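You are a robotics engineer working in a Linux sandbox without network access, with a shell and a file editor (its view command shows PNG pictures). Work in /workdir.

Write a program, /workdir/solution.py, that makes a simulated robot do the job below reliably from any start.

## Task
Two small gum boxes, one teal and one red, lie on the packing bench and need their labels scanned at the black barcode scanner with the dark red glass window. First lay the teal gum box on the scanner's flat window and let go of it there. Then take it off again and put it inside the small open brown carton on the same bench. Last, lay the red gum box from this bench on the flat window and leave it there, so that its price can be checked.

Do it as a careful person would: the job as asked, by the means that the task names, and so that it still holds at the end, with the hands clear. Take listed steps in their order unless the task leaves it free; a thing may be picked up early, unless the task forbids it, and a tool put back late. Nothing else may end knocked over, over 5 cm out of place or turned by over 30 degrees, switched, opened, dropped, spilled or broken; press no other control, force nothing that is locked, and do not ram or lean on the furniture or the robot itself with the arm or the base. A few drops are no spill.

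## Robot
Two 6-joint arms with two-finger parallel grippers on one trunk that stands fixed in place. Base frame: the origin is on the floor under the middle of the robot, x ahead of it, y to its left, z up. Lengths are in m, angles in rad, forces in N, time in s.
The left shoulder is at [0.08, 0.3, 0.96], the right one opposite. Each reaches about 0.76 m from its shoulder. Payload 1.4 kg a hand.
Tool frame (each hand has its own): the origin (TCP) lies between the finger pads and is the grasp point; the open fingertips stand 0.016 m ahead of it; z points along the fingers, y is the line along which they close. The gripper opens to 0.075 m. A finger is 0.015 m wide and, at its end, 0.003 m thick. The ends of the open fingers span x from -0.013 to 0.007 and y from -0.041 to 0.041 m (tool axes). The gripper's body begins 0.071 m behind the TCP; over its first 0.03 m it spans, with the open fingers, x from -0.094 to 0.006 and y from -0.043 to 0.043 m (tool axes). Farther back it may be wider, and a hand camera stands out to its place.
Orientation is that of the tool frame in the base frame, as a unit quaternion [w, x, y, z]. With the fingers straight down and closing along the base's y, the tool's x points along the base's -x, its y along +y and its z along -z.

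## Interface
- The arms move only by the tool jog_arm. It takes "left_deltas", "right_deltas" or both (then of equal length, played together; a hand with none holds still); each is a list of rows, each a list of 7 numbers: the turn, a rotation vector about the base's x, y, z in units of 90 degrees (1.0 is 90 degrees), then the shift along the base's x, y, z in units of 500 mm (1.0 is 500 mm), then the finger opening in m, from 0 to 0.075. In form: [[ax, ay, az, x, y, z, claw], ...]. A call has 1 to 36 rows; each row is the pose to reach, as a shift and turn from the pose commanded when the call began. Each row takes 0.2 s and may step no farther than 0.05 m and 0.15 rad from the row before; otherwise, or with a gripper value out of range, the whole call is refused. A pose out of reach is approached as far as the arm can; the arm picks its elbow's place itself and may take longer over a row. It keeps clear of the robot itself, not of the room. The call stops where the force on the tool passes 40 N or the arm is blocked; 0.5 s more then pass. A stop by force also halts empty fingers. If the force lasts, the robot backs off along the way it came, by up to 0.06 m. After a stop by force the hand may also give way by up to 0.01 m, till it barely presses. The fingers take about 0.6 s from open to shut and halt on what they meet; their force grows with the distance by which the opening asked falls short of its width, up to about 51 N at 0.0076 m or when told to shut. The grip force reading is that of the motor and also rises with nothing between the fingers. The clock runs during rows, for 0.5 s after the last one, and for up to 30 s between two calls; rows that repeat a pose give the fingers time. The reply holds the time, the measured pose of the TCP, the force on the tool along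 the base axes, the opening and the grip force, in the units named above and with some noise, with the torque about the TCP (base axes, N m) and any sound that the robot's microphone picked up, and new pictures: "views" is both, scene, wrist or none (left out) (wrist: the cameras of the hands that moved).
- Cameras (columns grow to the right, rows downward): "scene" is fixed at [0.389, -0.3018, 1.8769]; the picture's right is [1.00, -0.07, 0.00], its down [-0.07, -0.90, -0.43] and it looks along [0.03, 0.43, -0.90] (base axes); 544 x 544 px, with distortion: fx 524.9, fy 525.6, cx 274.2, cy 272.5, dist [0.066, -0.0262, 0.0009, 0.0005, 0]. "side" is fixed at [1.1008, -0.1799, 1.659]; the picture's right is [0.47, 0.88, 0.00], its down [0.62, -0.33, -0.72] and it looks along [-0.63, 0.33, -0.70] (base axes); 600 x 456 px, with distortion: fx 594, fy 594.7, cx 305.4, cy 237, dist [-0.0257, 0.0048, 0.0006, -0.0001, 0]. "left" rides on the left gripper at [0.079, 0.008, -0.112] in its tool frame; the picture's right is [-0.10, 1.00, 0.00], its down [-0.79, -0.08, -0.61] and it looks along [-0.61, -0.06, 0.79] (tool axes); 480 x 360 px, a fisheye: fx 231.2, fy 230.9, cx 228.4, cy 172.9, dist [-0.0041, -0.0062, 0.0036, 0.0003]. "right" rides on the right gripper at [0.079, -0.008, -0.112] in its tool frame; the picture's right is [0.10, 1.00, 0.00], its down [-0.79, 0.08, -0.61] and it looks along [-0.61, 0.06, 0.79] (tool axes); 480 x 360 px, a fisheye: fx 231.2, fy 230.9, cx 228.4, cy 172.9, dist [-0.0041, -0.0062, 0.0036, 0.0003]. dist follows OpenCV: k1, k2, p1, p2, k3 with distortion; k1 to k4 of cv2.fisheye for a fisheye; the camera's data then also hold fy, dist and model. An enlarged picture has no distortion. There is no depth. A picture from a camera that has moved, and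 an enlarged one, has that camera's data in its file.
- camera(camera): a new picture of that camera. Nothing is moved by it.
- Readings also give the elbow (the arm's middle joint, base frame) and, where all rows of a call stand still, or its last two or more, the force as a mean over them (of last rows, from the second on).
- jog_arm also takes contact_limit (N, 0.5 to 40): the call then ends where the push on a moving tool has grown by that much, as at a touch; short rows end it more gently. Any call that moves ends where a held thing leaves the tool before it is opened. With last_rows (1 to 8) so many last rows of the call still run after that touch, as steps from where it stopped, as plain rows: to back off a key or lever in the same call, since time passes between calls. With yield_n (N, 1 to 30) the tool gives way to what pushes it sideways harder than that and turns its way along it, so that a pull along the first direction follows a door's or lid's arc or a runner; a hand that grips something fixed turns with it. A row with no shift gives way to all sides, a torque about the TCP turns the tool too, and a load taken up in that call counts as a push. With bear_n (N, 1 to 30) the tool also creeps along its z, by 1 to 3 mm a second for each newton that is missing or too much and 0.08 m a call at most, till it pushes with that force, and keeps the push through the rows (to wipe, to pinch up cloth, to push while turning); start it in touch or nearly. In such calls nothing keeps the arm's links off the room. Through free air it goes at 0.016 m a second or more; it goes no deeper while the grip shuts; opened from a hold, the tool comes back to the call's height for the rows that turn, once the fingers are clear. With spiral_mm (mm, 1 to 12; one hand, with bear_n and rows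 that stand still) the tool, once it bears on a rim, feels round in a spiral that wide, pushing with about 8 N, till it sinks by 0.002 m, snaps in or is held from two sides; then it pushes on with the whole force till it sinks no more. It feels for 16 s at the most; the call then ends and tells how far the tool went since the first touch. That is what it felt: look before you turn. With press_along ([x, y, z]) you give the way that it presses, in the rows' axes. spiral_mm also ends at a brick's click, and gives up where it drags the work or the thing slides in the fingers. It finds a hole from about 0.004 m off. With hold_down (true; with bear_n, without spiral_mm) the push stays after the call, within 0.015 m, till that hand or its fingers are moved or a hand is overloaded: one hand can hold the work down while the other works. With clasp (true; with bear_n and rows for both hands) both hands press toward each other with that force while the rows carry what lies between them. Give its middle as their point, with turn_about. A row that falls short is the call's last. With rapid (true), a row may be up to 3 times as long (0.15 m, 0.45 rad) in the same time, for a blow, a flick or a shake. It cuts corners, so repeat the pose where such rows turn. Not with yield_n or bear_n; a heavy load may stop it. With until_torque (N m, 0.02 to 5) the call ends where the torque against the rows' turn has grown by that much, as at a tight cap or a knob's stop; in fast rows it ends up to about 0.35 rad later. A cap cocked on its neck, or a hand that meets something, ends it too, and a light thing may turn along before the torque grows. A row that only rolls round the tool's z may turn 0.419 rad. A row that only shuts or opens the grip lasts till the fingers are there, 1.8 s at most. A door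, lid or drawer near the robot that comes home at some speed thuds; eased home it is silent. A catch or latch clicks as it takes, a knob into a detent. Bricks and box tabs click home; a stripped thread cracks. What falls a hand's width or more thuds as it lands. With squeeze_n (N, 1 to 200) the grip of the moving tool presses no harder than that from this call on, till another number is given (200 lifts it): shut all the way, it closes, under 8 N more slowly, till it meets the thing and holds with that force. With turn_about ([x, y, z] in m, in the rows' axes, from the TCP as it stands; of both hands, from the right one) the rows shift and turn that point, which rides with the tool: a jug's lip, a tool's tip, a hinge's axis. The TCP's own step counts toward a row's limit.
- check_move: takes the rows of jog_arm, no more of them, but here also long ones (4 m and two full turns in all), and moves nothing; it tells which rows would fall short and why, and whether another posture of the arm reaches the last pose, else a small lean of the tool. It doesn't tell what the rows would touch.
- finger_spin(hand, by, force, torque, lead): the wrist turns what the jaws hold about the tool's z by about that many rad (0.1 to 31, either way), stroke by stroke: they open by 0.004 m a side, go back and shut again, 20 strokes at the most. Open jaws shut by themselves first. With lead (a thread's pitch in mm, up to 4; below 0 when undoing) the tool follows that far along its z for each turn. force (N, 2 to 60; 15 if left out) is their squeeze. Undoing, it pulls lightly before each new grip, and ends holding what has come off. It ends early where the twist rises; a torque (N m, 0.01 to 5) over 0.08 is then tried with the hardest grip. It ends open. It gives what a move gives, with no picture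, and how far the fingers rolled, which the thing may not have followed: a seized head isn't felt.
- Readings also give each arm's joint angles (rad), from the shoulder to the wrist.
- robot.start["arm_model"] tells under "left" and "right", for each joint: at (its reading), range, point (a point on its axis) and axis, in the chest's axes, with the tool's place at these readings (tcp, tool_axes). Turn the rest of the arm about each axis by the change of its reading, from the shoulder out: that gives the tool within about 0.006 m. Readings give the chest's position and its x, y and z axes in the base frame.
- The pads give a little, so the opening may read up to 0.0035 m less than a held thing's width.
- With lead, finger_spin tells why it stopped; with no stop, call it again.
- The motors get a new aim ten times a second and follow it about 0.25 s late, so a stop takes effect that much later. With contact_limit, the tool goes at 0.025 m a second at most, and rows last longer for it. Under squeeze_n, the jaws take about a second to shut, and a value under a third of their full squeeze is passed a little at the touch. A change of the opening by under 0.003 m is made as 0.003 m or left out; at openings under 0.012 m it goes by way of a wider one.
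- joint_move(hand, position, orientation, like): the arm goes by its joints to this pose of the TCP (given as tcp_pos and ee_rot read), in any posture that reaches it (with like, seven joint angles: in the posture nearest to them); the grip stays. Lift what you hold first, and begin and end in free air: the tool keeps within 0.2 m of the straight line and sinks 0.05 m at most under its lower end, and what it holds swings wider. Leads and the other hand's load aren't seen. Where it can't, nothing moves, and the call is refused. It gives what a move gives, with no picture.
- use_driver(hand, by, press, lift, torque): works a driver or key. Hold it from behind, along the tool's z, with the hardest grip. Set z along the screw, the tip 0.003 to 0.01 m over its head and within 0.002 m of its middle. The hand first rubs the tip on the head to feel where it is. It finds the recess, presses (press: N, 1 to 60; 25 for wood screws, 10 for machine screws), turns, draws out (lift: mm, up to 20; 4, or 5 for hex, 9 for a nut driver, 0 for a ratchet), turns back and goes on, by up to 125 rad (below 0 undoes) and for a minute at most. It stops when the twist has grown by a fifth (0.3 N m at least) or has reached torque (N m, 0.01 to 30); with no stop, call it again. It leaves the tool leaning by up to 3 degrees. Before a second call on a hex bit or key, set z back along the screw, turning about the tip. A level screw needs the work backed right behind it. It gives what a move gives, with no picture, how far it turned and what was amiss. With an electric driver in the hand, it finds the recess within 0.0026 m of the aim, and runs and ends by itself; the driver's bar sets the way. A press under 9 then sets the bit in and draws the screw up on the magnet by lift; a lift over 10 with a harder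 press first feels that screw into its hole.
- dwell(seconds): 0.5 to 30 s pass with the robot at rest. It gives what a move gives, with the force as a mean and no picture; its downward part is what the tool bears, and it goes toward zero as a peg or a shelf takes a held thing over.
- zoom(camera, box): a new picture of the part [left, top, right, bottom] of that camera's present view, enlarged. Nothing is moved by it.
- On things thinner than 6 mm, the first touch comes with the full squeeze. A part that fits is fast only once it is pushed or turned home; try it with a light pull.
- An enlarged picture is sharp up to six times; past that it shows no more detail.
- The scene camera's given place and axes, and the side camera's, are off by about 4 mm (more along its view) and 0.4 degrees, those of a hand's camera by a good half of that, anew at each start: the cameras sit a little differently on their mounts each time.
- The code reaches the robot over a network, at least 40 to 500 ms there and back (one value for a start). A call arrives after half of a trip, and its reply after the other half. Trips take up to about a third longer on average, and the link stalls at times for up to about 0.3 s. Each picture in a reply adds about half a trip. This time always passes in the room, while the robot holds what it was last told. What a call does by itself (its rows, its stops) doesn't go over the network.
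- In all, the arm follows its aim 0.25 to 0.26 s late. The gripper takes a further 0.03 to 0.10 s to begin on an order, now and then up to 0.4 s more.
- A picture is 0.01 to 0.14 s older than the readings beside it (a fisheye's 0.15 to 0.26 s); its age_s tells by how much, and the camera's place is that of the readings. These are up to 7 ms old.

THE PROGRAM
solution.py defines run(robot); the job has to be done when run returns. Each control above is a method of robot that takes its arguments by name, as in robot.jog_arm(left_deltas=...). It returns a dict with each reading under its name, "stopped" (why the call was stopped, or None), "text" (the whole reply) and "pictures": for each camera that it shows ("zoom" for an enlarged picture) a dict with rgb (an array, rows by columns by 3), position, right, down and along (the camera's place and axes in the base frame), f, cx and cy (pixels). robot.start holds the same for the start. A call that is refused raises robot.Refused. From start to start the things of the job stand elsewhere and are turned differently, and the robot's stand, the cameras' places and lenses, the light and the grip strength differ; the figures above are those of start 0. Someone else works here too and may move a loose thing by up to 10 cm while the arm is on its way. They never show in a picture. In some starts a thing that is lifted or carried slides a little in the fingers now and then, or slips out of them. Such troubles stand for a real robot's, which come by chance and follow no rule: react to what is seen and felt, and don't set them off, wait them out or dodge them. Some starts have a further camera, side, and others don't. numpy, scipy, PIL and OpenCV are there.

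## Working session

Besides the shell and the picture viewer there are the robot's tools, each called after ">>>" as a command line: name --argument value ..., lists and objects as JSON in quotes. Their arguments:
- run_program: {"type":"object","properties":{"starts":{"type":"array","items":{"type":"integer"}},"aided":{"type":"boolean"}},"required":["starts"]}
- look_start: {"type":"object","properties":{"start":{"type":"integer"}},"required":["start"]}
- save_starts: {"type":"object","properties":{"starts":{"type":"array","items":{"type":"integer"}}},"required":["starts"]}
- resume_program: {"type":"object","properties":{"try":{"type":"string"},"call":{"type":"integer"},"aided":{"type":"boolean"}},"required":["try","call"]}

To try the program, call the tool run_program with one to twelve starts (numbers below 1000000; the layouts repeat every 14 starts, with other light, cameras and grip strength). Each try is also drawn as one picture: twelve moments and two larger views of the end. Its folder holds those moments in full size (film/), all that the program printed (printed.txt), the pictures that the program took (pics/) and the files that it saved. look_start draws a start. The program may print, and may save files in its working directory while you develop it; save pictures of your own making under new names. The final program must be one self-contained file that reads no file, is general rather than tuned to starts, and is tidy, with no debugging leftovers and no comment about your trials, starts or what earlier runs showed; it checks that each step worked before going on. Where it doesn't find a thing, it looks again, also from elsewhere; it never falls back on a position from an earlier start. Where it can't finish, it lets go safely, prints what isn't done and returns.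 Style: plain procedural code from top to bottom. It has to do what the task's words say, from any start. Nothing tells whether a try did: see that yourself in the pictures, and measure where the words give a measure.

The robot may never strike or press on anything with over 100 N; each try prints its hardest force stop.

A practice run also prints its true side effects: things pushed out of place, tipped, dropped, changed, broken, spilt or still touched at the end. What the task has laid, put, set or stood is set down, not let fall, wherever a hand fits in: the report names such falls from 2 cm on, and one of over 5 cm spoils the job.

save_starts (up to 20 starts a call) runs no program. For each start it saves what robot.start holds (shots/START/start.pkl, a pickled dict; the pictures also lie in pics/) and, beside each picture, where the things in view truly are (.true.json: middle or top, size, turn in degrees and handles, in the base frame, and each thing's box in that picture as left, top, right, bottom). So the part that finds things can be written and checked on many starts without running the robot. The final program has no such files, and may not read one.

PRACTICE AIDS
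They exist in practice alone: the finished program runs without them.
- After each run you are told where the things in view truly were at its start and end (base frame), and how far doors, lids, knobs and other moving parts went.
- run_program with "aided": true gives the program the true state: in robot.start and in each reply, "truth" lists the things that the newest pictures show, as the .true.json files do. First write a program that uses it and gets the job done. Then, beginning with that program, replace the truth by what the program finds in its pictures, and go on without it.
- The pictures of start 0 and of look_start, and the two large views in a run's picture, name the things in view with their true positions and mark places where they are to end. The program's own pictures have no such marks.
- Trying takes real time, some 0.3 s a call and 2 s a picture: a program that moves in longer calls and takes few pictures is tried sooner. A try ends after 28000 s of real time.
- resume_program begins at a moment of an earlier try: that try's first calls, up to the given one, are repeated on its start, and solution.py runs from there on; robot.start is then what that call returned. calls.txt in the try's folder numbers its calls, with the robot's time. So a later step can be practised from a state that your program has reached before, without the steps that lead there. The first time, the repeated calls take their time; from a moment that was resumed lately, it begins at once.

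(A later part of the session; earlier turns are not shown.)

```bash
cd /workdir && cat dev/parts/10_head.py dev/parts/20_geo.py dev/parts/30_cam.py dev/parts/32_fit.py dev/parts/34_find.py
```

```text
"""Scan two gum boxes: the teal one goes onto the scanner and then into the carton, the red one onto the scanner.

The hands are parked and the fixed cameras find the things. One pick and place is planned, by way of the
bench where no single grip reaches both ends. The hand's camera corrects the grip, the box is lowered by
feel, and the bench is surveyed again to see what has come of it.
"""
import cv2
import numpy as np
from scipy.spatial.transform import Rotation

# The job, and how often each step may take up its box.
STEPS = (("teal", "scanner"), ("teal", "carton"), ("red", "scanner"))
ATTEMPTS = 10

# The things of the job (m).
BENCH_Z = 0.86
GUM = (0.085, 0.04, 0.03)
LYING = (GUM, (GUM[0], GUM[2], GUM[1]))
CARTON = (0.18, 0.17, 0.10)
CARTON_WALL = 0.003
GLASS = (0.14, 0.15)
GLASS_Z = 0.90
FLOORS = {"bench": BENCH_Z, "scanner": GLASS_Z, "carton": BENCH_Z + CARTON_WALL}

# Where things are searched, and the floor plan on which obstacles are kept (m).
SEARCH_X = (0.27, 0.92)
SEARCH_Y = 0.5
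CELL = 0.004
PLAN_LOW = np.array([-0.2, -0.8])
PLAN_SHAPE = (325, 400)

# How much brightness, redness and blueness count toward an edge.
BY_COLOUR = (2.5, 6.0, 6.0)
BY_SHADE = (6.0, 4.0, 4.0)
REDNESS = {"teal": -1, "red": 1}

# Poses of the left hand, mirrored for the right: x, y, z, yaw and tilt.
PARKED = (0.26, 0.46, 1.04, 0.6, 0.1)
LOOKOUTS = ((0.33, 0.16, 1.04, -0.5, 0.2), (0.46, 0.15, 1.04, -0.4, 0.4), (0.56, 0.22, 1.06, -0.1, 0.7))

# How a box is held: the fingers close across its width, tilt along its length and may sit back from its middle.
TILTS = np.radians([-8, 0, 8, 16, 24, 32, 40, 44, 48, 52, 55, 58, 61, 64, 67, 70])
SETBACKS = np.array([0.0, 0.012, 0.024, 0.031, 0.041])
SKEWS = np.radians([0, -8, 8, -16, 16, -25, 25])
LEANS = np.radians([0, -8, 8, -15, 15])
GRIP_DEPTH = 0.009
WIDE_OPEN = 0.075
PLAY = 0.016
SQUEEZE = 12.0
HOVER = 0.06
DETOUR_COST = 2.5

HANDS = ("left", "right")
UP = np.array([0.0, 0.0, 1.0])

# ---------------------------------------------------------------- geometry

def turn(axis, angle):
    """Rotation matrices about the x (0), y (1) or z (2) axis."""
    angle = np.asarray(angle, float)
    i, j = (axis + 1) % 3, (axis + 2) % 3
    matrix = np.zeros(angle.shape + (3, 3))
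    matrix[..., axis, axis] = 1
    matrix[..., i, i] = matrix[..., j, j] = np.cos(angle)
    matrix[..., j, i] = np.sin(angle)
    matrix[..., i, j] = -np.sin(angle)
    return matrix


def attitude(yaw, pitch=0.0, roll=0.0):
    return turn(2, yaw) @ turn(1, pitch) @ turn(0, roll)


def axes_of(thing):
    """A thing's own axes. Only a box that leans on something has a slope (pitch and roll)."""
    return attitude(thing["yaw"], *thing.get("slope", ()))


def half_height(box):
    return np.abs(axes_of(box)[2]) @ box["size"] / 2


def heading(yaw):
    return np.stack([np.cos(yaw), np.sin(yaw), np.zeros_like(yaw)], -1)


def wrap(angle, period=2 * np.pi):
    return (angle + period / 2) % period - period / 2


def lattice(*axes):
    """All combinations of the given values, one to a row."""
    return np.stack(np.meshgrid(*axes, indexing="ij"), -1).reshape(-1, len(axes))


def outline(thing, xs, ys, z=0.0):
    """The corners of a level rectangle given in a thing's own axes."""
    corners = np.array([[xs[0], ys[0], z], [xs[1], ys[0], z], [xs[1], ys[1], z], [xs[0], ys[1], z]])
    return thing["pos"] + corners @ turn(2, thing["yaw"]).T


def footprint(thing, grow=0.0):
    x, y = thing["size"][0] / 2 + grow, thing["size"][1] / 2 + grow
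    return outline(thing, (-x, x), (-y, y))


def inset(thing, points):
    """How far points lie inside a thing's footprint (below 0: outside)."""
    local = (points - thing["pos"]) @ turn(2, thing["yaw"])
    return np.min(np.array(thing["size"][:2]) / 2 - np.abs(local[..., :2]), -1)


def cells(points):
    index = np.rint((points[..., :2] - PLAN_LOW) / CELL).astype(int)
    return np.clip(index[..., 0], 0, PLAN_SHAPE[0] - 1), np.clip(index[..., 1], 0, PLAN_SHAPE[1] - 1)


def plan_mask(*polygons):
    mask = np.zeros(PLAN_SHAPE, np.uint8)
    for corners in polygons:
        index = np.rint((corners[:, 1::-1] - PLAN_LOW[::-1]) / CELL * 16).astype(np.int32)
        cv2.fillConvexPoly(mask, cv2.convexHull(index), 1, shift=4)
    return mask > 0


def distance_to(mask):
    return np.minimum(cv2.distanceTransform((~mask).astype(np.uint8), cv2.DIST_L2, 5) * CELL, 1.0)


# ---------------------------------------------------------------- pictures

def project(picture, points):
    """Pixels (column, row) of points in the base frame."""
    out = points - picture["position"]
    x, y, z = out @ picture["right"], out @ picture["down"], out @ picture["along"]
    k = picture.get("dist", np.zeros(5))
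    if picture.get("model") == "fisheye":
        radius = np.hypot(x, y) + 1e-9
        angle = np.arctan2(radius, z)
        scale = angle * np.polyval([*k[::-1], 1], angle ** 2) / radius
        u, v = x * scale, y * scale
    else:
        x, y = np.clip(np.array([x, y]) / np.maximum(z, 1e-3), -1.2, 1.2)
        square = x * x + y * y
        scale = np.polyval([k[4], k[1], k[0], 1], square)
        u = x * scale + 2 * k[2] * x * y + k[3] * (square + 2 * x * x)
        v = y * scale + 2 * k[3] * x * y + k[2] * (square + 2 * y * y)
    return np.stack([picture["f"] * u + picture["cx"], picture.get("fy", picture["f"]) * v + picture["cy"]], -1)


def tones(picture):
    """Each pixel as log brightness, redness and blueness."""
    red, green, blue = np.moveaxis(np.log(picture["rgb"].astype(np.float32) + 20), -1, 0)
    return np.stack([(red + green + blue) / 3, red - green, blue - green], -1)


def sample(image, pixels):
    """The image's values at a table of pixels."""
    pixels = pixels.astype(np.float32)
    return cv2.remap(image, pixels[..., 0], pixels[..., 1], cv2.INTER_LINEAR, borderMode=cv2.BORDER_REPLICATE)


def in_view(picture, pixels):
    rows, columns = picture["rgb"].shape[:2]
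    return (pixels >= 0).all(-1) & (pixels <= (columns - 1, rows - 1)).all(-1)


def along_sight(picture, points, z):
    """Where the camera's lines of sight through points meet the height z."""
    out = points - picture["position"]
    return picture["position"] + out * (z - picture["position"][2]) / out[..., 2:]


def plan_points(z):
    index = lattice(np.arange(PLAN_SHAPE[0]), np.arange(PLAN_SHAPE[1]))
    return np.column_stack([PLAN_LOW + CELL * index, np.full(len(index), z)]).reshape(*PLAN_SHAPE, 3)


# ---------------------------------------------------------------- fitting outlines

def find_rectangles(picture, z, size, weights, count):
    """The level rectangles of this size at height z whose four sides best follow edges in the picture."""
    step, half, middle = 0.0025, 220, np.array([0.58, 0.0])
    flat = lattice(np.arange(-half, half), np.arange(-half, half)).reshape(2 * half, 2 * half, 2) * step
    pixels = project(picture, np.dstack([middle + flat, np.full(flat.shape[:2], z)]))
    plan = sample(tones(picture) * np.float32(weights), pixels)
    a, b = np.rint(np.array(size[:2]) / 2 / step).astype(int)
    found = []
    for yaw in np.radians(np.arange(0, 180, 4)):
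        where = flat @ turn(2, yaw)[:2, :2].T
        turned = sample(plan, where[..., ::-1] / step + half)
        across, along = (np.tanh(np.linalg.norm(cv2.Sobel(turned, -1, 1 - k, k), axis=-1) / 4) for k in (0, 1))
        long = cv2.dilate(cv2.blur(across - 0.7 * along, (1, 2 * a - 3)), np.ones((1, 3)))
        short = cv2.dilate(cv2.blur(along - 0.7 * across, (2 * b - 3, 1)), np.ones((3, 1)))
        sides = np.array([np.roll(long, b, 1), np.roll(long, -b, 1), np.roll(short, a, 0), np.roll(short, -a, 0)])
        score = (sides.mean(0) + sides.min(0)) / 2
        peaks = (score == cv2.dilate(score, np.ones((7, 7)))) & (score > 0.15)
        found += [(value, *(middle + xy), yaw) for value, xy in zip(score[peaks], where[peaks])]
    best = []
    for _, x, y, yaw in sorted(found, reverse=True):
        pos = np.array([x, y, z])
        if (len(best) < count and SEARCH_X[0] < x < SEARCH_X[1] and abs(y) < SEARCH_Y
                and all(np.linalg.norm(pos - other["pos"]) > 0.012 for other in best)):
            best.append({"pos": pos, "yaw": yaw, "size": size})
    return best


def visible_edges(size, eye):
    """The edges of a box that are seen from eye, both in the box's own axes."""
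    half = np.array(size) / 2
    edges = []
    for axis in range(3):
        i, j = (axis + 1) % 3, (axis + 2) % 3
        for a, b in lattice((-1, 1), (-1, 1)):
            if a * eye[i] > half[i] or b * eye[j] > half[j]:
                ends = np.zeros((2, 3))
                ends[:, axis], ends[:, i], ends[:, j] = (-1, 1), a, b
                edges.append(ends * half)
    return np.array(edges)


def rim_edges(size, z):
    corners = np.array([[-1, -1, 0], [1, -1, 0], [1, 1, 0], [-1, 1, 0]]) * [size[0] / 2, size[1] / 2, 0] + z * UP
    return np.stack([corners, np.roll(corners, 1, 0)], 1)


def fit_edges(picture, edges, pos, rot, spread, weights):
    """Shift and turn a set of edges until they lie on edges in the picture.

    spread tells how far off the pose may be, in m along and rad about the base's axes.
    Gives the pose and the share of the edges that the picture bears out."""
    random = np.random.default_rng(0)
    image = tones(picture) * np.float32(weights)
    pieces = np.concatenate([np.linspace(a, b, 6 * max(3, int(np.linalg.norm(b - a) / 0.02)) + 2)[1:-1]
                             for a, b in edges]).reshape(-1, 6, 3)
    spread, change, support = np.array(spread), np.zeros(6), 0.0

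    def pixels_at(delta):
        return project(picture, pos + delta[:3] + pieces @ (Rotation.from_rotvec(delta[3:]).as_matrix() @ rot).T)

    for scale in (1.0, 0.4, 0.15):
        pixels = pixels_at(change)
        tangent = pixels[:, -1] - pixels[:, 0]
        normal = tangent[:, ::-1] * (1, -1) / (np.linalg.norm(tangent, axis=1, keepdims=True) + 1e-9)
        slopes = np.stack([((pixels_at(change + delta).mean(1) - pixels.mean(1)) * normal).sum(1) * 100
                           for delta in np.diag(spread) / 100])
        weight = np.sqrt(np.linalg.norm(tangent, axis=1)) * in_view(picture, pixels).all(1)
        if np.count_nonzero(weight) < 6:
            return pos, rot, 0.0
        weight /= weight.sum()
        reach = int(min(3 * scale * np.linalg.norm(slopes, axis=0).max() + 6, 200))
        offsets = np.arange(-reach - 1, reach + 2)
        lines = pixels[:, :, None] + normal[:, None, None] * offsets[:, None]
        profile = sample(cv2.GaussianBlur(image, (0, 0), 0.8), lines.reshape(-1, len(offsets), 2))
        jump = np.tanh(np.linalg.norm(profile[:, 2:] - profile[:, :-2], axis=-1))
        jump = jump.reshape(len(pieces), 6, -1).mean(1)
        tries = random.normal(0, scale, (4000, 6))
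        for blur in np.geomspace(max(reach / 14, 1.0), 0.6, 9):
            table = cv2.GaussianBlur(cv2.dilate(jump, np.ones((1, 2 * int(blur) + 1))), (0, 0), blur, sigmaY=0.01)
            at = np.stack(np.broadcast_arrays(tries @ slopes + reach, np.arange(len(pieces))), -1)
            score = sample(table, at) @ weight - 0.006 * ((tries + change / spread) ** 2).sum(1)
            elite = tries[np.argsort(-score)[:80]]
            jitter = (elite[random.integers(80, size=2000)] - elite[random.integers(80, size=2000)]) * 0.5
            tries = np.vstack([elite, elite[random.integers(80, size=2000)] + jitter])
        change = change + elite[0] * spread
        at = np.stack([elite[0] @ slopes + reach, np.arange(len(pieces))], -1)
        support = sample(cv2.dilate(jump, np.ones((1, 3))), at[None])[0] @ weight
    return pos + change[:3], Rotation.from_rotvec(change[3:]).as_matrix() @ rot, support


def fit_level(picture, thing, edges, weights, slack=0.004):
    """Refine the place and turn of a thing that stands level."""
    spread = [slack, slack, 1e-5, 1e-5, 1e-5, 2 * slack / thing["size"][0]]
    pos, rot, support = fit_edges(picture, edges, thing["pos"], turn(2, thing["yaw"]), spread, weights)
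    return {**thing, "pos": pos, "yaw": np.arctan2(rot[1, 0], rot[0, 0]), "support": support}


def patch(picture, thing, xs, ys, z=0.0):
    """The tones at points on a level patch given in a thing's own axes."""
    points = thing["pos"] + lattice(xs, ys, (z,)) @ turn(2, thing["yaw"]).T
    return sample(tones(picture), project(picture, points)[None])[0]


# ---------------------------------------------------------------- finding the things

def bench_tone(picture):
    """The tone of the bare bench, which fills most of the space between the hands."""
    pixels = project(picture, lattice(np.linspace(0.33, 0.67, 30), np.linspace(-0.17, 0.27, 30), (BENCH_Z,)))
    seen = sample(tones(picture), pixels[None])[0]
    if in_view(picture, pixels).any():
        seen = seen[in_view(picture, pixels)]
    return np.median(seen[seen[:, 0] >= np.percentile(seen[:, 0], 30)], 0)


def ring(picture, thing, grow):
    """The tones along a thing's outline, grown by some length."""
    x, y = np.array(thing["size"][:2]) / 2 + grow
    return np.vstack([patch(picture, thing, (-x, x), np.linspace(-y, y, 12)),
                      patch(picture, thing, np.linspace(-x, x, 12), (-y, y))])


def wooden(relative):
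    """Whether tones, taken relative to the bench's, could be wood or card."""
    return (np.abs(relative[..., 1]) < 0.15) & (np.abs(relative[..., 2]) < 0.17) & (relative[..., 0] > -0.9)


def find_scanner(picture):
    """The flat glass: a dark red or gleaming rectangle in a black frame. Its x axis points at the tower."""
    wood = bench_tone(picture)
    for glass in find_rectangles(picture, GLASS_Z, GLASS, BY_SHADE, 15):
        frame, pane = ring(picture, glass, 0.01), ring(picture, glass, -0.015)
        black = (frame[:, 0] < wood[0] - 0.15) & (frame[:, 2] > wood[2] + 0.1)
        lit = pane - np.median(frame, 0)
        if black.mean() > 0.7 and ((lit[:, 1] > 0.1) | (lit[:, 0] > 0.4)).mean() > 0.7:
            glass["yaw"] = wrap(glass["yaw"], np.pi / 2)
            return fit_level(picture, glass, rim_edges(GLASS, 0.0), BY_SHADE)
    return None


def carton_edges(eye):
    """The carton's rim and what is seen of its foot from eye, in its own axes from the middle of its mouth."""
    edges = []
    for axis, side in ((0, -1), (0, 1), (1, -1), (1, 1)):
        outside = side * eye[axis] > CARTON[axis] / 2
        ends = np.zeros((2, 3))
        ends[:, axis] = side * (CARTON[axis] / 2 - (0 if outside else CARTON_WALL))
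        ends[:, 1 - axis] = np.array([-1, 1]) * (CARTON[1 - axis] / 2 - CARTON_WALL)
        edges.append(ends)
        foot = ends * np.where(np.arange(3) == axis, 1, 0.45) - CARTON[2] * UP
        through = foot + (eye - foot) * CARTON[2] / (eye[2] + CARTON[2])
        if outside or (np.abs(through[:, :2]) < np.array(CARTON[:2]) / 2).all():
            edges.append(foot)
    return np.array(edges)


def seen_from(picture, thing):
    return (picture["position"] - thing["pos"]) @ axes_of(thing)


def find_carton(picture):
    """The carton, by its mouth: a rectangle of the right size with shaded brown card inside."""
    wood, fits = bench_tone(picture), []
    for mouth in find_rectangles(picture, BENCH_Z + CARTON[2], np.array(CARTON) - CARTON_WALL, BY_SHADE, 8):
        inside = ring(picture, mouth, -0.012) - wood
        brown = (np.abs(inside[:, 1] - 0.1) < 0.2) & (np.abs(inside[:, 2]) < 0.17)
        if brown.mean() > 0.7 and np.median(inside[:, 0]) < -0.15 and len(fits) < 4:
            for quarter in (0, np.pi / 2):
                guess = {**mouth, "yaw": mouth["yaw"] + quarter, "size": CARTON}
                fits.append(fit_level(picture, guess, carton_edges(seen_from(picture, guess)), BY_SHADE, 0.006))
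    best = max(fits, key=lambda fit: fit["support"], default=None)
    least_support = 0.75 if picture.get("model") == "fisheye" else 0.45
    return best if best and best["support"] > least_support else None


def scanner_deck(scanner):
    return {**scanner, "pos": scanner["pos"] + 0.03 * heading(scanner["yaw"]), "size": (0.25, 0.2)}


def place_under(world, point):
    """The name of what bears a box at this point."""
    if inset(scanner_deck(world["scanner"]), point) > 0 and point[2] > GLASS_Z + 0.01:
        return "scanner"
    return "carton" if inset(world["carton"], point) > 0 else "bench"


def tint_of(picture, pos, rot, size):
    """How red (above 0) or teal (below 0) the strongest colour on a box's faces is."""
    image, half, eye = tones(picture), np.array(size) / 2, (picture["position"] - pos) @ rot
    tints = [0.0]
    for axis in np.flatnonzero(np.abs(eye) - half > 0.15 * np.linalg.norm(eye)):
        spans = [np.linspace(-0.75, 0.75, 9)] * 3
        spans[axis] = (np.sign(eye[axis]),)
        pixels = project(picture, pos + (lattice(*spans) * half) @ rot.T)
        tints.extend(np.percentile(sample(image, pixels[None])[0, :, 1], (20, 80)))
    return max(tints, key=abs)


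def looks_like_gum(picture, box, wood):
    """Whether a box's top is printed like the gum's, and is not just a piece of some larger pack."""
    size = box["size"]
    face = patch(picture, box, *(np.linspace(-0.42, 0.42, 9) * side for side in size[:2]), size[2] / 2) - wood
    printed = (face[:, 2] > 0.1) & (face[:, 0] > -0.8)
    pale = printed & (face[:, 0] > -0.3) & (np.abs(face[:, 1] + 0.1) < 0.25)
    vivid = printed & (np.abs(face[:, 1]) > 0.45)
    around = ring(picture, box, 0.016) - wood
    alone = (wooden(around) | (around[:, 0] < -0.2)).mean() > 0.7 or box["pos"][2] > GLASS_Z
    return printed.mean() > 0.7 and (pale.mean() > 0.25 or vivid.mean() > 0.5) and (alone or abs(box["tint"]) > 0.45)


def find_boxes(picture, world):
    """The gum boxes in a picture, taken to lie level, the surest first."""
    wood, found = bench_tone(picture), []
    for size in LYING:
        for top in find_rectangles(picture, BENCH_Z + size[2], size, BY_COLOUR, 10):
            on_deck = place_under(world, along_sight(picture, top["pos"], GLASS_Z + size[2])) == "scanner"
            floor = GLASS_Z if on_deck else FLOORS[place_under(world, top["pos"])]
            box = {**top, "pos": along_sight(picture, top["pos"], floor + size[2]) - size[2] / 2 * UP}
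            box = fit_level(picture, box, visible_edges(size, seen_from(picture, box)), BY_COLOUR, 0.003)
            box["tint"] = tint_of(picture, box["pos"], axes_of(box), size)
            borne = floor > BENCH_Z or world["bench"][cells(box["pos"])]
            if box["support"] > 0.66 and borne and looks_like_gum(picture, box, wood):
                found.append(box)
    boxes = []
    for box in sorted(found, key=lambda box: -box["support"] - 0.04 * (box["size"] == GUM)):
        if all(inset(other, box["pos"]) < -0.01 for other in boxes):
            boxes.append(box)
    return boxes


def fit_leaning(picture, box):
    """The box with its slope if, in an enlarged picture, it fits best with one end on the bench and one raised."""
    def resting(guess):
        return {**guess, "pos": along_sight(picture, guess["pos"], BENCH_Z + half_height(guess))}

    def refined(guess, spread):
        edges = visible_edges(guess["size"], seen_from(picture, guess))
        pos, rot, support = fit_edges(picture, edges, guess["pos"], axes_of(guess), spread, BY_COLOUR)
        yaw, *slope = Rotation.from_matrix(rot).as_euler("ZYX")
        return {**guess, "pos": pos, "yaw": yaw, "slope": slope, "support": support, "level": np.hypot(*slope) < 0.17}

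    slopes = np.radians(lattice((-45, -22, 0, 22, 45), (-30, 0, 30)))
    rough = [refined(resting({**box, "size": size, "slope": slope}), (0.005, 0.005, 0.003, 0.15, 0.15, 0.12))
             for size in LYING for slope in slopes]
    rough.sort(key=lambda fit: -fit["support"])
    fine = [refined(guess, (0.002, 0.002, 0.005, 0.08, 0.08, 0.05)) for guess in (box, *map(resting, rough[:5]))]
    best = max(fine, key=lambda fit: fit["support"] + 0.03 * fit["level"])
    return box if best["level"] or best["support"] < 0.75 else resting(best)


def shadow(picture, thing, top, grow):
    """The part of the bench that a thing of this height covers or hides in a picture."""
    corners = footprint(thing, grow) * (1, 1, 0)
    return np.vstack([along_sight(picture, corners + z * UP, BENCH_Z) for z in (BENCH_Z, top)])


def opened(mask, width):
    return cv2.morphologyEx(mask.astype(np.uint8), cv2.MORPH_OPEN, np.ones((width, width), np.uint8)) > 0


def map_bench(picture, world):
    """Floor plans of the bench's top, of its bare part in plain view, and of the other things that stand on it."""
    points = plan_points(BENCH_Z)
    pixels = project(picture, points)
    plan, seen = sample(tones(picture), pixels) - bench_tone(picture), in_view(picture, pixels)
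    boxes = plan_mask(*(shadow(picture, box, box["pos"][2] + half_height(box), 0.01)
                        for box in world["boxes"].values()))
    fixed = plan_mask(shadow(picture, world["carton"], BENCH_Z + CARTON[2], 0.008),
                      shadow(picture, scanner_deck(world["scanner"]), GLASS_Z, 0.008))
    wood = wooden(plan) & seen & ~fixed
    plain = opened(wood & (plan[..., 0] > -0.45) & (plan[..., 2] - plan[..., 1] < 0.1), 5)
    _, labels, stats, _ = cv2.connectedComponentsWithStats(plain.astype(np.uint8))
    top = points[labels == 1 + stats[1:, cv2.CC_STAT_AREA].argmax()]
    within = (points[..., :2] > top[:, :2].min(0) + 0.015).all(-1)
    other = opened(within & ~wood & ~fixed & ~boxes, 3)
    count, labels = cv2.connectedComponents(other.astype(np.uint8))
    rough = cv2.morphologyEx(plan, cv2.MORPH_GRADIENT, np.ones((3, 3), np.uint8)) @ np.float32(BY_COLOUR) > 2.2
    clutter = other & ((np.bincount(labels[rough], minlength=count) > 12)[labels] | ~seen)
    clutter = ~opened(~clutter, 7)
    return {"bench": plan_mask(top), "bare": plan_mask(top) & ~clutter & ~fixed, "clutter": clutter}
```

```bash
cd /workdir && cat dev/parts/40_kin.py dev/parts/50_plan.py dev/parts/60_move.py
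```

```text
# ---------------------------------------------------------------- the arms

def arm_geometry(start, hand):
    """Link lengths and joint ranges: swing, shoulder, elbow, wrist pitch, wrist bend, roll."""
    model = start["arm_model"][hand]
    point = np.array(model["point"]) + start["chest position"]
    roll_axis = np.array(model["axis"][6])
    wrist = point[6] + roll_axis * ((point[5] - point[6]) @ roll_axis)
    return {"base": np.array([point[0][0], point[0][1], point[1][2]]),
            "offset": np.hypot(*(point[1] - point[0])[:2]),
            "upper": np.linalg.norm(point[3] - point[1]),
            "fore": np.linalg.norm(point[4] - point[3]),
            "palm": np.linalg.norm(wrist - point[4]),
            "wrist": np.array(model["tool_axes"]) @ (wrist - model["tcp"] - start["chest position"]),
            "low": np.array([-1.6, -0.7, -1.0, -1.29, -1.53, -2.05]),
            "high": np.array([1.6, 2.05, 2.8, 1.77, 1.53, 2.05]),
            "side": 1.0 if hand == "left" else -1.0}


def tool_rotation(yaw, tilt, lean=0.0):
    """Fingers that point down, tilted forward toward yaw and leaning sideways."""
    return turn(2, yaw) @ turn(0, lean) @ turn(1, np.pi - np.asarray(tilt))


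def mirrored(arm, pose):
    x, y, z, yaw, tilt = pose
    return np.array([x, y * arm["side"], z]), tool_rotation(yaw * arm["side"], tilt)


def solve_joints(arm, pos, rot):
    """Joint angles for tool poses, and how far the arm is from being stretched (m)."""
    wrist = pos + rot @ arm["wrist"] - arm["base"]
    swing = np.arctan2(wrist[..., 1], wrist[..., 0])
    local = turn(2, -swing) @ rot
    pitch = np.arctan2(local[..., 0, 2], local[..., 2, 2]) % (2 * np.pi)
    bend = -np.arcsin(np.clip(local[..., 1, 2], -1, 1))
    roll = np.arctan2(local[..., 1, 0], local[..., 1, 1])
    ahead = np.hypot(wrist[..., 0], wrist[..., 1]) - arm["offset"] - arm["palm"] * np.sin(pitch)
    above = wrist[..., 2] - arm["palm"] * np.cos(pitch)
    span, upper, fore = np.hypot(ahead, above), arm["upper"], arm["fore"]
    elbow = np.arccos(np.clip((span ** 2 - upper ** 2 - fore ** 2) / (2 * upper * fore), -1, 1))
    shoulder = np.arctan2(ahead, above) - np.arctan2(fore * np.sin(elbow), upper + fore * np.cos(elbow))
    return np.stack([swing, shoulder, elbow, pitch - shoulder - elbow, bend, roll], -1), upper + fore - span


def arm_pose(arm, joints):
    """Tool position and rotation for joint angles, and a chain of points through the arm's links."""
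    swing = turn(2, joints[..., 0])
    chain = [arm["base"] + arm["offset"] * swing[..., 0]]
    for i, link in enumerate(("upper", "fore", "palm")):
        frame = swing @ turn(1, joints[..., 1:i + 2].sum(-1))
        root = chain[-1]
        chain += [root + part * arm[link] * frame[..., 2] for part in (0.25, 0.5, 0.75, 1.0)]
    rot = frame @ turn(0, joints[..., 4]) @ turn(2, joints[..., 5])
    pos = chain[-1] - rot @ arm["wrist"]
    chain.append(chain[-1] - 0.07 * frame[..., 0])
    return pos, rot, np.stack(chain, -2)


def joint_room(arm, joints):
    return np.minimum(joints - arm["low"], arm["high"] - joints).min(-1)


def within_reach(arm, pos, rot):
    """The pose, drawn in toward the shoulder if it would stretch the arm."""
    out = pos + rot @ arm["wrist"] - arm["base"]
    return pos - max(0.003 - solve_joints(arm, pos, rot)[1], 0) * out / np.linalg.norm(out), rot


def swings_up(arm, pos, rot, height):
    """Whether the tool has to lean outward to be raised by height."""
    joints, spare = solve_joints(arm, pos + height * UP, rot)
    return (spare < 0.02) | (joint_room(arm, joints) < 0.1)


def raised(arm, pos, rot, height, swing):
    """The pose straight above; with swing, turned as if the whole arm rose about the shoulder."""
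    out = pos - arm["base"]
    azimuth = np.arctan2(out[..., 1], out[..., 0])
    angle = swing * 1.1 * height / np.hypot(out[..., 0], out[..., 1])
    return pos + np.multiply.outer(height, UP), turn(2, azimuth) @ turn(1, -angle) @ turn(2, -azimuth) @ rot


def above(arm, pose, height):
    return raised(arm, *pose, height, swings_up(arm, *pose, height))


def hand_shape(opening):
    """Balls (x, y, z, radius) in the tool frame that cover fingers, body and camera."""
    balls = []
    for side in (-1, 1):
        for part in (0.0, 0.25, 0.5, 0.75, 1.0):
            back, thick, z = -0.013 - 0.075 * part, 0.003 + 0.027 * part, 0.016 - 0.069 * part
            for x in np.linspace(back, 0.007, 2 + int(part * 5)):
                balls.append([x, side * (opening / 2 + thick), z, 0.0])
        balls += [[x, side * (opening / 2 + 0.03), -0.075, 0.0] for x in np.linspace(-0.088, 0.007, 4)]
    balls += [[x, y, z, 0.004] for x, y, z in lattice((-0.09, 0.003), (-0.04, -0.013, 0.013, 0.04), (-0.075,))]
    balls += [[-0.044, 0.0, z, 0.035] for z in (-0.11, -0.14)]
    balls += [[x, 0.0, -0.12, 0.01] for x in np.linspace(0.0, 0.07, 6)]
    balls += [[0.086, y, -0.1215, 0.014] for y in (-0.008, 0.008)]
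    return np.array(balls)


def box_shape(size):
    """Points along the lower edges of a box, from its middle."""
    x, y, z = np.array(size) / 2
    return lattice(np.linspace(-x, x, 6), (-y, y), (-z,))


# ---------------------------------------------------------------- planning

def obstacles(world, without=None):
    """Everything that stands on the bench, as (top height, distance on the floor plan) layers."""
    scanner, carton = world["scanner"], world["carton"]
    trunk = {"pos": np.zeros(3), "yaw": 0.0}
    walls = plan_mask(footprint(carton, -0.001)) & ~plan_mask(footprint(carton, -0.001 - CELL))
    layers = [(GLASS_Z, plan_mask(outline(scanner, (-0.093, 0.16), (-0.1, 0.1)),
                                  outline(trunk, (-0.2, 0.185), (-0.43, 0.43)))),
              (BENCH_Z + 0.07, world["clutter"]),
              (BENCH_Z + CARTON[2], walls),
              (BENCH_Z + 0.35, plan_mask(outline(scanner, (0.095, 0.17), (-0.1, 0.1)),
                                         outline(scanner, (0.0, 0.4), (-0.5, -0.125)),
                                         outline(scanner, (0.0, 0.4), (0.125, 0.5))))]
    for colour, box in world["boxes"].items():
        if colour != without:
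            layers.append((box["pos"][2] + half_height(box), plan_mask(footprint(box))))
    return [(top, distance_to(mask)) for top, mask in layers]


def gaps(layers, points):
    """The distance from each point to the bench or to the nearest thing on it."""
    i, j = cells(points)
    z = points[..., 2]
    gap = z - BENCH_Z
    for top, distance in layers:
        gap = np.minimum(gap, np.hypot(distance[i, j], np.maximum(z - top, 0)))
    return gap


def clearance(layers, arm, joints, opening, load=None, floor=None):
    """The least gap round the arm, the hand and a held box (points in the tool frame).

    With floor, the fingertips and the box may come down to that height."""
    pos, rot, chain = arm_pose(arm, joints)
    balls = hand_shape(opening)
    points = pos[:, None] + balls[:, :3] @ rot.transpose(0, 2, 1)
    radius, low = balls[:, 3], balls[:, 2] > -0.01
    if load is not None:
        points = np.concatenate([points, pos[:, None] + load @ rot.transpose(0, 2, 1)], 1)
        radius = np.pad(radius, (0, load.shape[-2]))
        low = np.pad(low, (0, load.shape[-2]), constant_values=True)
    if floor is not None:
        z = points[:, low, 2]
        points[:, low, 2] = np.where(z > floor - 0.004, np.maximum(z, floor + 0.025), z)
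    return np.minimum((gaps(layers, points) - radius).min(1), gaps(layers, chain[:, 3:]).min(1) - 0.04)


def shortfall(value, wanted, unit, least):
    """A cost that grows as value falls below wanted, and is infinite below least."""
    return np.where(value < least, np.inf, (np.maximum(wanted - value, 0) / unit) ** 2)


def grip_pose(place, size, tilt, setback):
    """The tool's pose on a box: just under its top, set back toward the hand.

    A place is the box's x, y, z, yaw, pitch and roll, and then the skew and the lean of the fingers on it."""
    yaw, pitch, roll, skew, lean = np.moveaxis(place[..., 3:], -1, 0)
    axes, height = attitude(yaw, pitch, roll), size[2] / 2 - GRIP_DEPTH + 0.02 * np.abs(lean)
    pos = place[..., :3] - np.asarray(setback)[..., None] * axes[..., 0] + height[..., None] * axes[..., 2]
    return pos, axes @ tool_rotation(skew, tilt, lean)


def held_shape(size, tilt, setback):
    """The lower edges of a held box in the tool frame."""
    pos, rot = grip_pose(np.zeros(8), size, tilt, setback)
    return (box_shape(size) - pos[..., None, :]) @ rot


def rise_for(name):
    """How far above a place the hand begins to come straight down."""
    return CARTON[2] + 0.025 if name == "carton" else HOVER


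def opening_for(name, size):
    return size[1] + PLAY if name == "carton" else WIDE_OPEN


def grip_costs(layers, arm, name, places, size, loaded):
    """The cost of coming down at each place, with the box or for it, for each tilt and setback."""
    index, tilt, setback = lattice(np.arange(len(places)), TILTS, SETBACKS).T
    pos, rot = grip_pose(places[index.astype(int)], size, tilt, setback)
    joints, spare = solve_joints(arm, pos, rot)
    cost = (shortfall(spare, 0.025, 0.011, 0.001) + shortfall(joint_room(arm, joints), 0.35, 0.2, 0.12)
            + 0.2 * joints[:, 4] ** 2 + 0.1 * joints[:, 5] ** 2)
    rise, gap = rise_for(name), np.ones(len(cost))
    swing = swings_up(arm, pos, rot, rise)
    for height in np.linspace(0, rise, 1 + round(rise / 0.025)):
        k = np.flatnonzero(np.isfinite(cost) & (gap > 0))
        if len(k):
            joints, _ = solve_joints(arm, *raised(arm, pos[k], rot[k], height, swing[k]))
            load = held_shape(size, tilt[k], setback[k]) if loaded else None
            gap[k] = np.minimum(gap[k], clearance(layers, arm, joints, opening_for(name, size), load, FLOORS[name]))
    return (cost + shortfall(gap, 0.025, 0.008, 0.004)).reshape(len(places), len(TILTS), len(SETBACKS))


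def pick_places(box):
    """The ways to take a box: from either end, if need be a little askew or leaning, and the cost of each."""
    end, skew, lean = lattice((0, np.pi), SKEWS, LEANS).T
    slope = np.outer(np.cos(end), box.get("slope", (0.0, 0.0)))
    places = np.column_stack([np.tile(box["pos"], (len(end), 1)), box["yaw"] + end, slope, skew, lean])
    return places, (skew / 0.15) ** 2 + (lean / 0.1) ** 2


def level_places(x, y, z, yaw):
    return np.column_stack([x, y, np.full(len(x), z), yaw, np.zeros((len(x), 4))])


def goal_places(world, goal, size):
    """The places that count as on the scanner's glass or in the carton, and the cost of each."""
    thing = world[goal]
    if goal == "scanner":
        step, yaws = 0.005, np.radians(np.arange(-40, 41, 5))
    else:
        step, yaws = 0.01, thing["yaw"] + np.radians(np.arange(0, 360, 10))
    x, y, yaw = lattice(np.arange(-0.06, 0.061, step), np.arange(-0.06, 0.061, step), yaws).T
    middle = thing["pos"] + np.stack([x, y, 0 * x], -1) @ turn(2, thing["yaw"]).T
    places = level_places(*middle.T[:2], FLOORS[goal] + size[2] / 2, yaw)
    room = inset(thing, middle[:, None] + box_shape(size) @ turn(2, -yaw)).min(1)
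    return places[room > 0], (shortfall(room, 0.022, 0.007, 0.0) + (np.hypot(x, y) / 0.025) ** 2)[room > 0]


def bench_places(world, layers, size):
    """Free places on the bench for a box on its way, each from both ends in turn, and the cost of each."""
    x, y, yaw = lattice(np.arange(0.3, 0.7, 0.02), np.arange(-0.4, 0.41, 0.02), np.radians(np.arange(0, 180, 15))).T
    places = level_places(x, y, BENCH_Z + size[2] / 2, yaw)
    i, j = cells(places[:, None, :3] + box_shape(size) @ turn(2, -yaw))
    room = distance_to(~world["bare"] | plan_mask(footprint(world["carton"])))[i, j].min(1)
    for _, distance in layers:
        room = np.minimum(room, distance[i, j].min(1))
    places, room = np.repeat(places[room > 0.025], 2, 0), np.repeat(room[room > 0.025], 2)
    places[1::2, 3] += np.pi
    return places, shortfall(room, 0.06, 0.04, 0.0)


def carry_costs():
    """The cost of each tilt at the pick, tilt at the put and setback; unequal tilts set the box down on an edge."""
    change = np.abs(TILTS[:, None] - TILTS)
    return shortfall(-change, 0.0, np.radians(9), -np.radians(23))[:, :, None] + (SETBACKS / 0.027) ** 6


def cheapest(hand, picks, pick_cost, target, puts, put_cost):
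    """One hand's best pair of pick and put, as a plan."""
    total = pick_cost.min(0)[:, None] + carry_costs() + put_cost.min(0, initial=np.inf)
    if np.isinf(total.min()):
        return {"cost": np.inf}
    before, after, setback = np.unravel_index(total.argmin(), total.shape)
    return {"cost": total.min(), "hand": hand, "target": target, "setback": SETBACKS[setback],
            "pick": picks[pick_cost[:, before, setback].argmin()], "pick_tilt": TILTS[before],
            "put": puts[put_cost[:, after, setback].argmin()], "put_tilt": TILTS[after]}


def offset_at(state, hand, name):
    """How far a hand's readings lie from the fixed cameras' figures at a place, as far as that is known."""
    return state["offset"].get((hand, name), 0.6 * state["offset"].get((hand, "bench"), np.zeros(3)))


def arm_as_seen(state, hand, name):
    """The arm in the fixed cameras' figures."""
    arm = state["arms"][hand]
    return {**arm, "base": arm["base"] - offset_at(state, hand, name)}


def plan_transfer(state, world, colour, goal):
    """The next pick and place that brings a box to its goal: straight there, or by way of the bench."""
    box = world["boxes"][colour]
    size, layers, source = box["size"], obstacles(world, without=colour), place_under(world, box["pos"])

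    def costs(name, places, extra, loaded=True):
        return {hand: grip_costs(layers, arm_as_seen(state, hand, name), name, places, size, loaded)
                + extra[:, None, None] for hand in HANDS}

    picks, extra = pick_places(box)
    pick_cost = costs(source, picks, extra, loaded=False)
    goals, extra = goal_places(world, goal, size)
    goal_cost = costs(goal, goals, extra)
    plans = [cheapest(hand, picks, pick_cost[hand], goal, goals, goal_cost[hand]) for hand in HANDS]

    if min(plan["cost"] for plan in plans) > DETOUR_COST + 1:
        spots, extra = bench_places(world, layers, size)
        spot_cost = costs("bench", spots, 0 * extra)
        onward = np.min([(spot_cost[hand] + (carry_costs() + goal_cost[hand].min(0)).min(1)).min((1, 2))
                         for hand in HANDS], 0)
        onward = np.repeat(onward.reshape(-1, 2).min(1), 2)
        way = sum(np.linalg.norm(spots[:, :2] - thing["pos"][:2], axis=1) for thing in (box, world[goal]))
        detour = (DETOUR_COST + extra + 1.5 * way + onward)[:, None, None]
        plans += [cheapest(hand, picks, pick_cost[hand], "bench", spots, spot_cost[hand] + detour) for hand in HANDS]
    best = min(plans, key=lambda plan: plan["cost"])
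    return {**best, "colour": colour, "source": source, "size": size} if np.isfinite(best["cost"]) else None


def joint_path(waypoints):
    """Closely spaced joint angles through the waypoints."""
    path = [waypoints[0]]
    for start, end in zip(waypoints, waypoints[1:]):
        path.extend(np.linspace(start, end, 2 + int(np.abs(end - start).max() / 0.03))[1:])


def plan_travel(layers, arm, start, end, opening, load):
    """The shortest way between two tool poses that keeps well clear, as joint angles or None.

    It may rise at either end, and draw back from the far side of the bench before it goes across."""
    def waypoint(pose, lift, back):
        pos, rot = above(arm, pose, lift)
        return solve_joints(arm, pos - (back * (pos[0] > 0.65), 0, 0), rot)[0]

    ends = np.array([solve_joints(arm, *pose)[0] for pose in (start, end)])
    end_gaps = clearance(layers, arm, ends, opening, load)
    best, least_lack = None, np.inf
    ways = lattice(np.arange(0, 0.19, 0.03), np.arange(0, 0.19, 0.03), (0.0, 0.05, 0.1))
    for first, second, back in ways[np.argsort(ways.sum(1) + ways.max(1) / 10)]:
        tops = np.array([waypoint(start, first, back), waypoint(end, second, back)])
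        path = joint_path([ends[0], *tops, ends[1]])
        gap = clearance(layers, arm, path, opening, load)
        from_ends = np.linalg.norm(arm_pose(arm, path)[0][:, None] - [start[0], end[0]], axis=-1)
        lack = (np.minimum((end_gaps + 0.3 * from_ends).min(1), 0.04) - gap).max()
        possible = (joint_room(arm, tops) >= np.minimum(joint_room(arm, ends), 0)).all()
        if possible and gap.min() > min(end_gaps.min() - 0.003, 0.008) and lack < least_lack - 0.002:
            best, least_lack = path, lack
            if lack < 0.003:
                break
    return best


# ---------------------------------------------------------------- moving

def read_pose(reply, hand):
    w, x, y, z = reply[hand + "_ee_rot"]
    return np.array(reply[hand + "_tcp_pos"]), Rotation.from_quat([x, y, z, w]).as_matrix()


def jog(robot, state, hand, poses, **options):
    """Send the hand through the poses. Tells whether it went all the way."""
    poses = [within_reach(state["arms"][hand], *pose) for pose in poses]
    while poses:
        origin, frame = state["aim"][hand]
        rows = [[*(Rotation.from_matrix(rot @ frame.T).as_rotvec() / (np.pi / 2)), *((pos - origin) / 0.5),
                 state["opening"][hand]] for pos, rot in poses[:30]]
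        try:
            reply = state["reply"] = robot.jog_arm(**{hand + "_deltas": np.array(rows).tolist()}, **options)
        except robot.Refused as refusal:
            print(f"A move of the {hand} hand was refused: {refusal}")
            return False
        if reply["stopped"] or "out of reach" in reply["text"]:
            print(f"The {hand} hand stopped: {reply['stopped'] or 'out of reach'}")
            state["aim"][hand] = read_pose(reply, hand)
            return False
        state["aim"][hand], poses = poses[len(rows) - 1], poses[30:]
    return True


def set_fingers(robot, state, hand, opening):
    state["opening"][hand] = opening
    return jog(robot, state, hand, [state["aim"][hand]] * 3, squeeze_n=SQUEEZE)


def holding(state, hand):
    reply = state["reply"]
    return state["opening"][hand] == 0 and reply[hand + "_grip_width"] > 0.008 and reply[hand + "_finger_force"] > 4


def straight(robot, state, hand, pos, rot, stride=0.012):
    """Move the aim in a straight line to a nearby pose."""
    origin, frame = state["aim"][hand]
    twist = Rotation.from_matrix(rot @ frame.T).as_rotvec()
    count = 1 + int(max(np.linalg.norm(pos - origin) / stride, np.linalg.norm(twist) / 0.05))
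    poses = [(origin + (pos - origin) * part, Rotation.from_rotvec(twist * part).as_matrix() @ frame)
             for part in np.arange(1, count + 1) / count]
    return jog(robot, state, hand, poses + poses[-1:])


def travel(robot, state, hand, layers, end, load=None):
    """Go round or over the obstacles to a pose, starting and stopping softly."""
    arm, offset = state["arms"][hand], offset_at(state, hand, "bench")
    ends = [(pos - offset, rot) for pos, rot in (state["aim"][hand], end)]
    joints = plan_travel(layers, arm_as_seen(state, hand, "bench"), *ends, WIDE_OPEN if load is None else GUM[1], load)
    if joints is None:
        print(f"No clear way for the {hand} hand.")
        return False
    pos, rot, _ = arm_pose(arm, joints)
    angles = Rotation.from_matrix(rot[1:] @ rot[:-1].transpose(0, 2, 1)).magnitude()
    steps = np.maximum(np.linalg.norm(np.diff(pos, axis=0), axis=1) / 0.03, angles / 0.095)
    along = np.concatenate([[0], np.cumsum(steps + 1e-9)])
    count = int(np.ceil(along[-1])) + 2
    speed = np.minimum(np.minimum(np.arange(1, count + 1), np.arange(count, 0, -1)) / 3, 1)
    marks = np.cumsum(speed) / speed.sum() * along[-1]
    pos, rot, _ = arm_pose(arm, np.stack([np.interp(marks, along, column) for column in joints.T], -1))
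    return jog(robot, state, hand, list(zip(pos, rot)))


def settle(robot, state, hand, pos, rot):
    """Bring the hand's reading down to pos, although friction leaves it short of its aim.

    Tells whether it got there; a little lower will do."""
    aim = pos
    for _ in range(4):
        moved = straight(robot, state, hand, aim, rot)
        miss = pos - read_pose(state["reply"], hand)[0]
        miss[2] -= np.clip(miss[2], 0, 0.004)
        if not moved or not 0.003 < np.abs(miss).max() < 0.02:
            break
        aim = pos + np.clip(aim + 0.8 * miss - pos, -0.018, 0.018)
    return np.linalg.norm(miss) < 0.009


def park(robot, state, hand, layers):
    """Lift the empty hand above everything on the bench and take it out of the cameras' way."""
    arm, (pos, _) = state["arms"][hand], state["aim"][hand]
    if pos[2] < BENCH_Z + CARTON[2] + 0.04:
        straight(robot, state, hand, *above(arm, state["aim"][hand], BENCH_Z + CARTON[2] + 0.05 - pos[2]), 0.02)
    state["opening"][hand] = WIDE_OPEN
    home = mirrored(arm, PARKED)
    return travel(robot, state, hand, layers, home) or travel(robot, state, hand, [], home)
```

```bash
cd /workdir && cat dev/parts/80_job.py
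```

```text
# ---------------------------------------------------------------- picking and putting

def viewing_pose(arm, name, place, pose):
    """The pose above a grip from which the hand's camera sees the box; at the scanner it also draws back."""
    pos, rot = above(arm, pose, rise_for(name))
    return pos - (0.025 if name == "scanner" else 0.0) * heading(place[3]), rot


def take_aim(robot, state, world, plan):
    """Bring the open hand over the box and line it up by its camera. Gives the grip's pose, or None."""
    hand, colour, source, size = plan["hand"], plan["colour"], plan["source"], plan["size"]
    arm, box = state["arms"][hand], world["boxes"][colour]
    place = plan["pick"] + np.pad(offset_at(state, hand, source), (0, 5))
    pose = grip_pose(place, size, plan["pick_tilt"], plan["setback"])
    state["opening"][hand] = opening_for(source, size)
    if not travel(robot, state, hand, obstacles(world), viewing_pose(arm, source, place, pose)):
        return None

    # A poor or distant fit means that the box has been moved, unless the fixed cameras still see it here.
    confirmed = np.linalg.norm(box["pos"] - state["doubted"]) < 0.01
    least_support, most_shift = (0.5, 0.05) if confirmed else (0.72, 0.02)
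    seen = {**box, "pos": place[:3]}
    for _ in range(2):
        seen = close_look(robot, state, hand, *either_way_up(seen))
        if seen["support"] < least_support or seen["shift"] > most_shift:
            print(f"The {colour} box is not where it was seen.")
            state["doubted"] = box["pos"]
            return None
        if seen["support"] > 0.72 and seen["tint"] * REDNESS[colour] < -0.25:
            print(f"This is not the {colour} box.")
            world["boxes"] = {other: {**box, "certain": True} for other in REDNESS if other != colour}
            return None
        size = plan["size"] = seen["size"]
        state["opening"][hand] = opening_for(source, size)
        place = np.array([*seen["pos"], plan["pick"][3] + seen["yaw"] - box["yaw"], *plan["pick"][4:]])
        pos, rot = grip_pose(place, size, plan["pick_tilt"], plan["setback"])
        pose = pos, seen["slant"] @ rot
        if not straight(robot, state, hand, *viewing_pose(arm, source, place, pose)):
            return None
    if seen["support"] > 0.82:
        state["offset"][hand, source] = np.clip(seen["pos"] - box["pos"], -0.02, 0.02)
    state["slant"][hand] = rot.T @ pose[1]
    return pose


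def pick(robot, state, world, plan):
    """Take up the box. Tells whether it hangs in the fingers."""
    hand, colour, source = plan["hand"], plan["colour"], plan["source"]
    pose = take_aim(robot, state, world, plan)
    if pose is None:
        return False
    over = above(state["arms"][hand], pose, rise_for(source))
    if not straight(robot, state, hand, *over) or not settle(robot, state, hand, *pose):
        print(f"The fingers don't get round the {colour} box.")
        return False
    set_fingers(robot, state, hand, 0.0)
    if not (holding(state, hand) and GUM[2] - 0.006 < state["reply"][hand + "_grip_width"] < GUM[1] + 0.008):
        print(f"The fingers missed the {colour} box.")
        set_fingers(robot, state, hand, opening_for(source, plan["size"]))
        return False
    return straight(robot, state, hand, *over) and holding(state, hand)


def lower(robot, state, hand, steps):
    """Lower a held box by feel until it is borne, then take the pressure off it. Tells whether it is borne."""
    heights = [read_pose(state["reply"], hand)[0][2]]
    while holding(state, hand) and len(heights) <= steps:
        aim, rot = state["aim"][hand]
        aim = aim - 0.004 * UP
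        if not straight(robot, state, hand, aim, rot):
            break
        heights.append(read_pose(state["reply"], hand)[0][2])
        lag = heights[-1] - aim[2]
        if len(heights) > 3 and heights[-4] - heights[-1] < 0.003 and lag > 0.012:
            return straight(robot, state, hand, aim + (lag - 0.004) * UP, rot) and holding(state, hand)
    return False


def put(robot, state, world, plan, name, place, tilt):
    """Carry the held box to a place, set it down and let go. Tells whether it was set down there."""
    hand, colour, size = plan["hand"], plan["colour"], plan["size"]
    arm, offset, rise = state["arms"][hand], offset_at(state, hand, name), rise_for(name)
    pos, rot = grip_pose(place, size, tilt, plan["setback"])
    rot = rot @ state["slant"][hand]
    load = held_shape(size, plan["pick_tilt"], plan["setback"])
    if not travel(robot, state, hand, obstacles(world, without=colour), above(arm, (pos + offset, rot), rise), load):
        return False

    if name == "carton":
        seen = close_look(robot, state, hand, {**world["carton"], "pos": world["carton"]["pos"] + offset})
        if seen["support"] < 0.55 or seen["shift"] > 0.04:
            print("The carton is not where it was seen.")
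            return False
        offset = state["offset"][hand, name] = seen["pos"] - world["carton"]["pos"]
        straight(robot, state, hand, *above(arm, (pos + offset, rot), rise))
    pose = pos + offset, rot
    if holding(state, hand):
        settle(robot, state, hand, pose[0] + 0.02 * UP, rot)
    if not lower(robot, state, hand, 18) or read_pose(state["reply"], hand)[0][2] > pose[0][2] + 0.035:
        print(f"The {colour} box did not come to rest where it should.")
        straight(robot, state, hand, *above(arm, pose, rise))
        return False

    set_fingers(robot, state, hand, opening_for(name, size))
    straight(robot, state, hand, *above(arm, pose, rise))
    straight(robot, state, hand, *viewing_pose(arm, name, place, pose))
    seen = close_look(robot, state, hand, {"pos": place[:3] + offset, "yaw": place[3], "size": size})
    certain = seen["support"] > (0.4 if name == "carton" else 0.72)
    world["boxes"][colour] = {**seen, "pos": np.append((seen["pos"] - offset)[:2], place[2]), "certain": certain}
    return True


def let_go_safely(robot, state, hand):
    """Set down whatever the hand still holds, straight below it."""
    if holding(state, hand):
        lower(robot, state, hand, 50)
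        set_fingers(robot, state, hand, GUM[1] + PLAY)


def transfer(robot, state, world, plan):
    """One pick and place, ending with the hand empty and parked. Tells whether the box was set down as planned."""
    hand = plan["hand"]
    done = (pick(robot, state, world, plan)
            and put(robot, state, world, plan, plan["target"], plan["put"], plan["put_tilt"]))
    if holding(state, hand):
        put(robot, state, world, plan, plan["source"], plan["pick"], plan["pick_tilt"])
    let_go_safely(robot, state, hand)
    park(robot, state, hand, obstacles(world))
    return done


# ---------------------------------------------------------------- the job

def at_goal(world, colour, goal):
    """Whether a box lies wholly on the scanner's glass, or in the carton."""
    box = world["boxes"][colour]
    return inset(world[goal], footprint(box) if goal == "scanner" else box["pos"]).min() > -0.003


def do_step(robot, state, world, colour, goal):
    """Bring a box to its goal, and see that it lies there."""
    set_down = False
    for attempt in range(ATTEMPTS + 1):
        if (attempt or colour not in world["boxes"]) and not survey(robot, state, world, colour):
            print(f"The {colour} box, the scanner or the carton is not to be found.")
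            return False
        if set_down and at_goal(world, colour, goal) and "slope" not in world["boxes"][colour]:
            return True
        plan = plan_transfer(state, world, colour, goal)
        if plan is None:
            print(f"Neither hand can take the {colour} box to the {goal}.")
            if attempt:
                return at_goal(world, colour, goal)
        elif attempt < ATTEMPTS:
            set_down = transfer(robot, state, world, plan) and plan["target"] == goal
    return False


def run(robot):
    start = robot.start
    state = {"arms": {hand: arm_geometry(start, hand) for hand in HANDS},
             "aim": {hand: read_pose(start, hand) for hand in HANDS},
             "opening": {hand: WIDE_OPEN for hand in HANDS},
             "offset": {}, "slant": {}, "doubted": np.zeros(3), "reply": start}
    world = {"scanner": None, "carton": None, "boxes": {}}
    for hand in HANDS:
        park(robot, state, hand, [])
    for number, (colour, goal) in enumerate(STEPS):
        if not do_step(robot, state, world, colour, goal):
            print("Not done:", ", ".join(f"{colour} box to the {goal}" for colour, goal in STEPS[number:]))
            return
        print(f"The {colour} box lies {'on' if goal == 'scanner' else 'in'} the {goal}.")
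    if "teal" not in world["boxes"] or not at_goal(world, "teal", "carton"):
        print("Not done: the teal box is no longer seen in the carton.")
```

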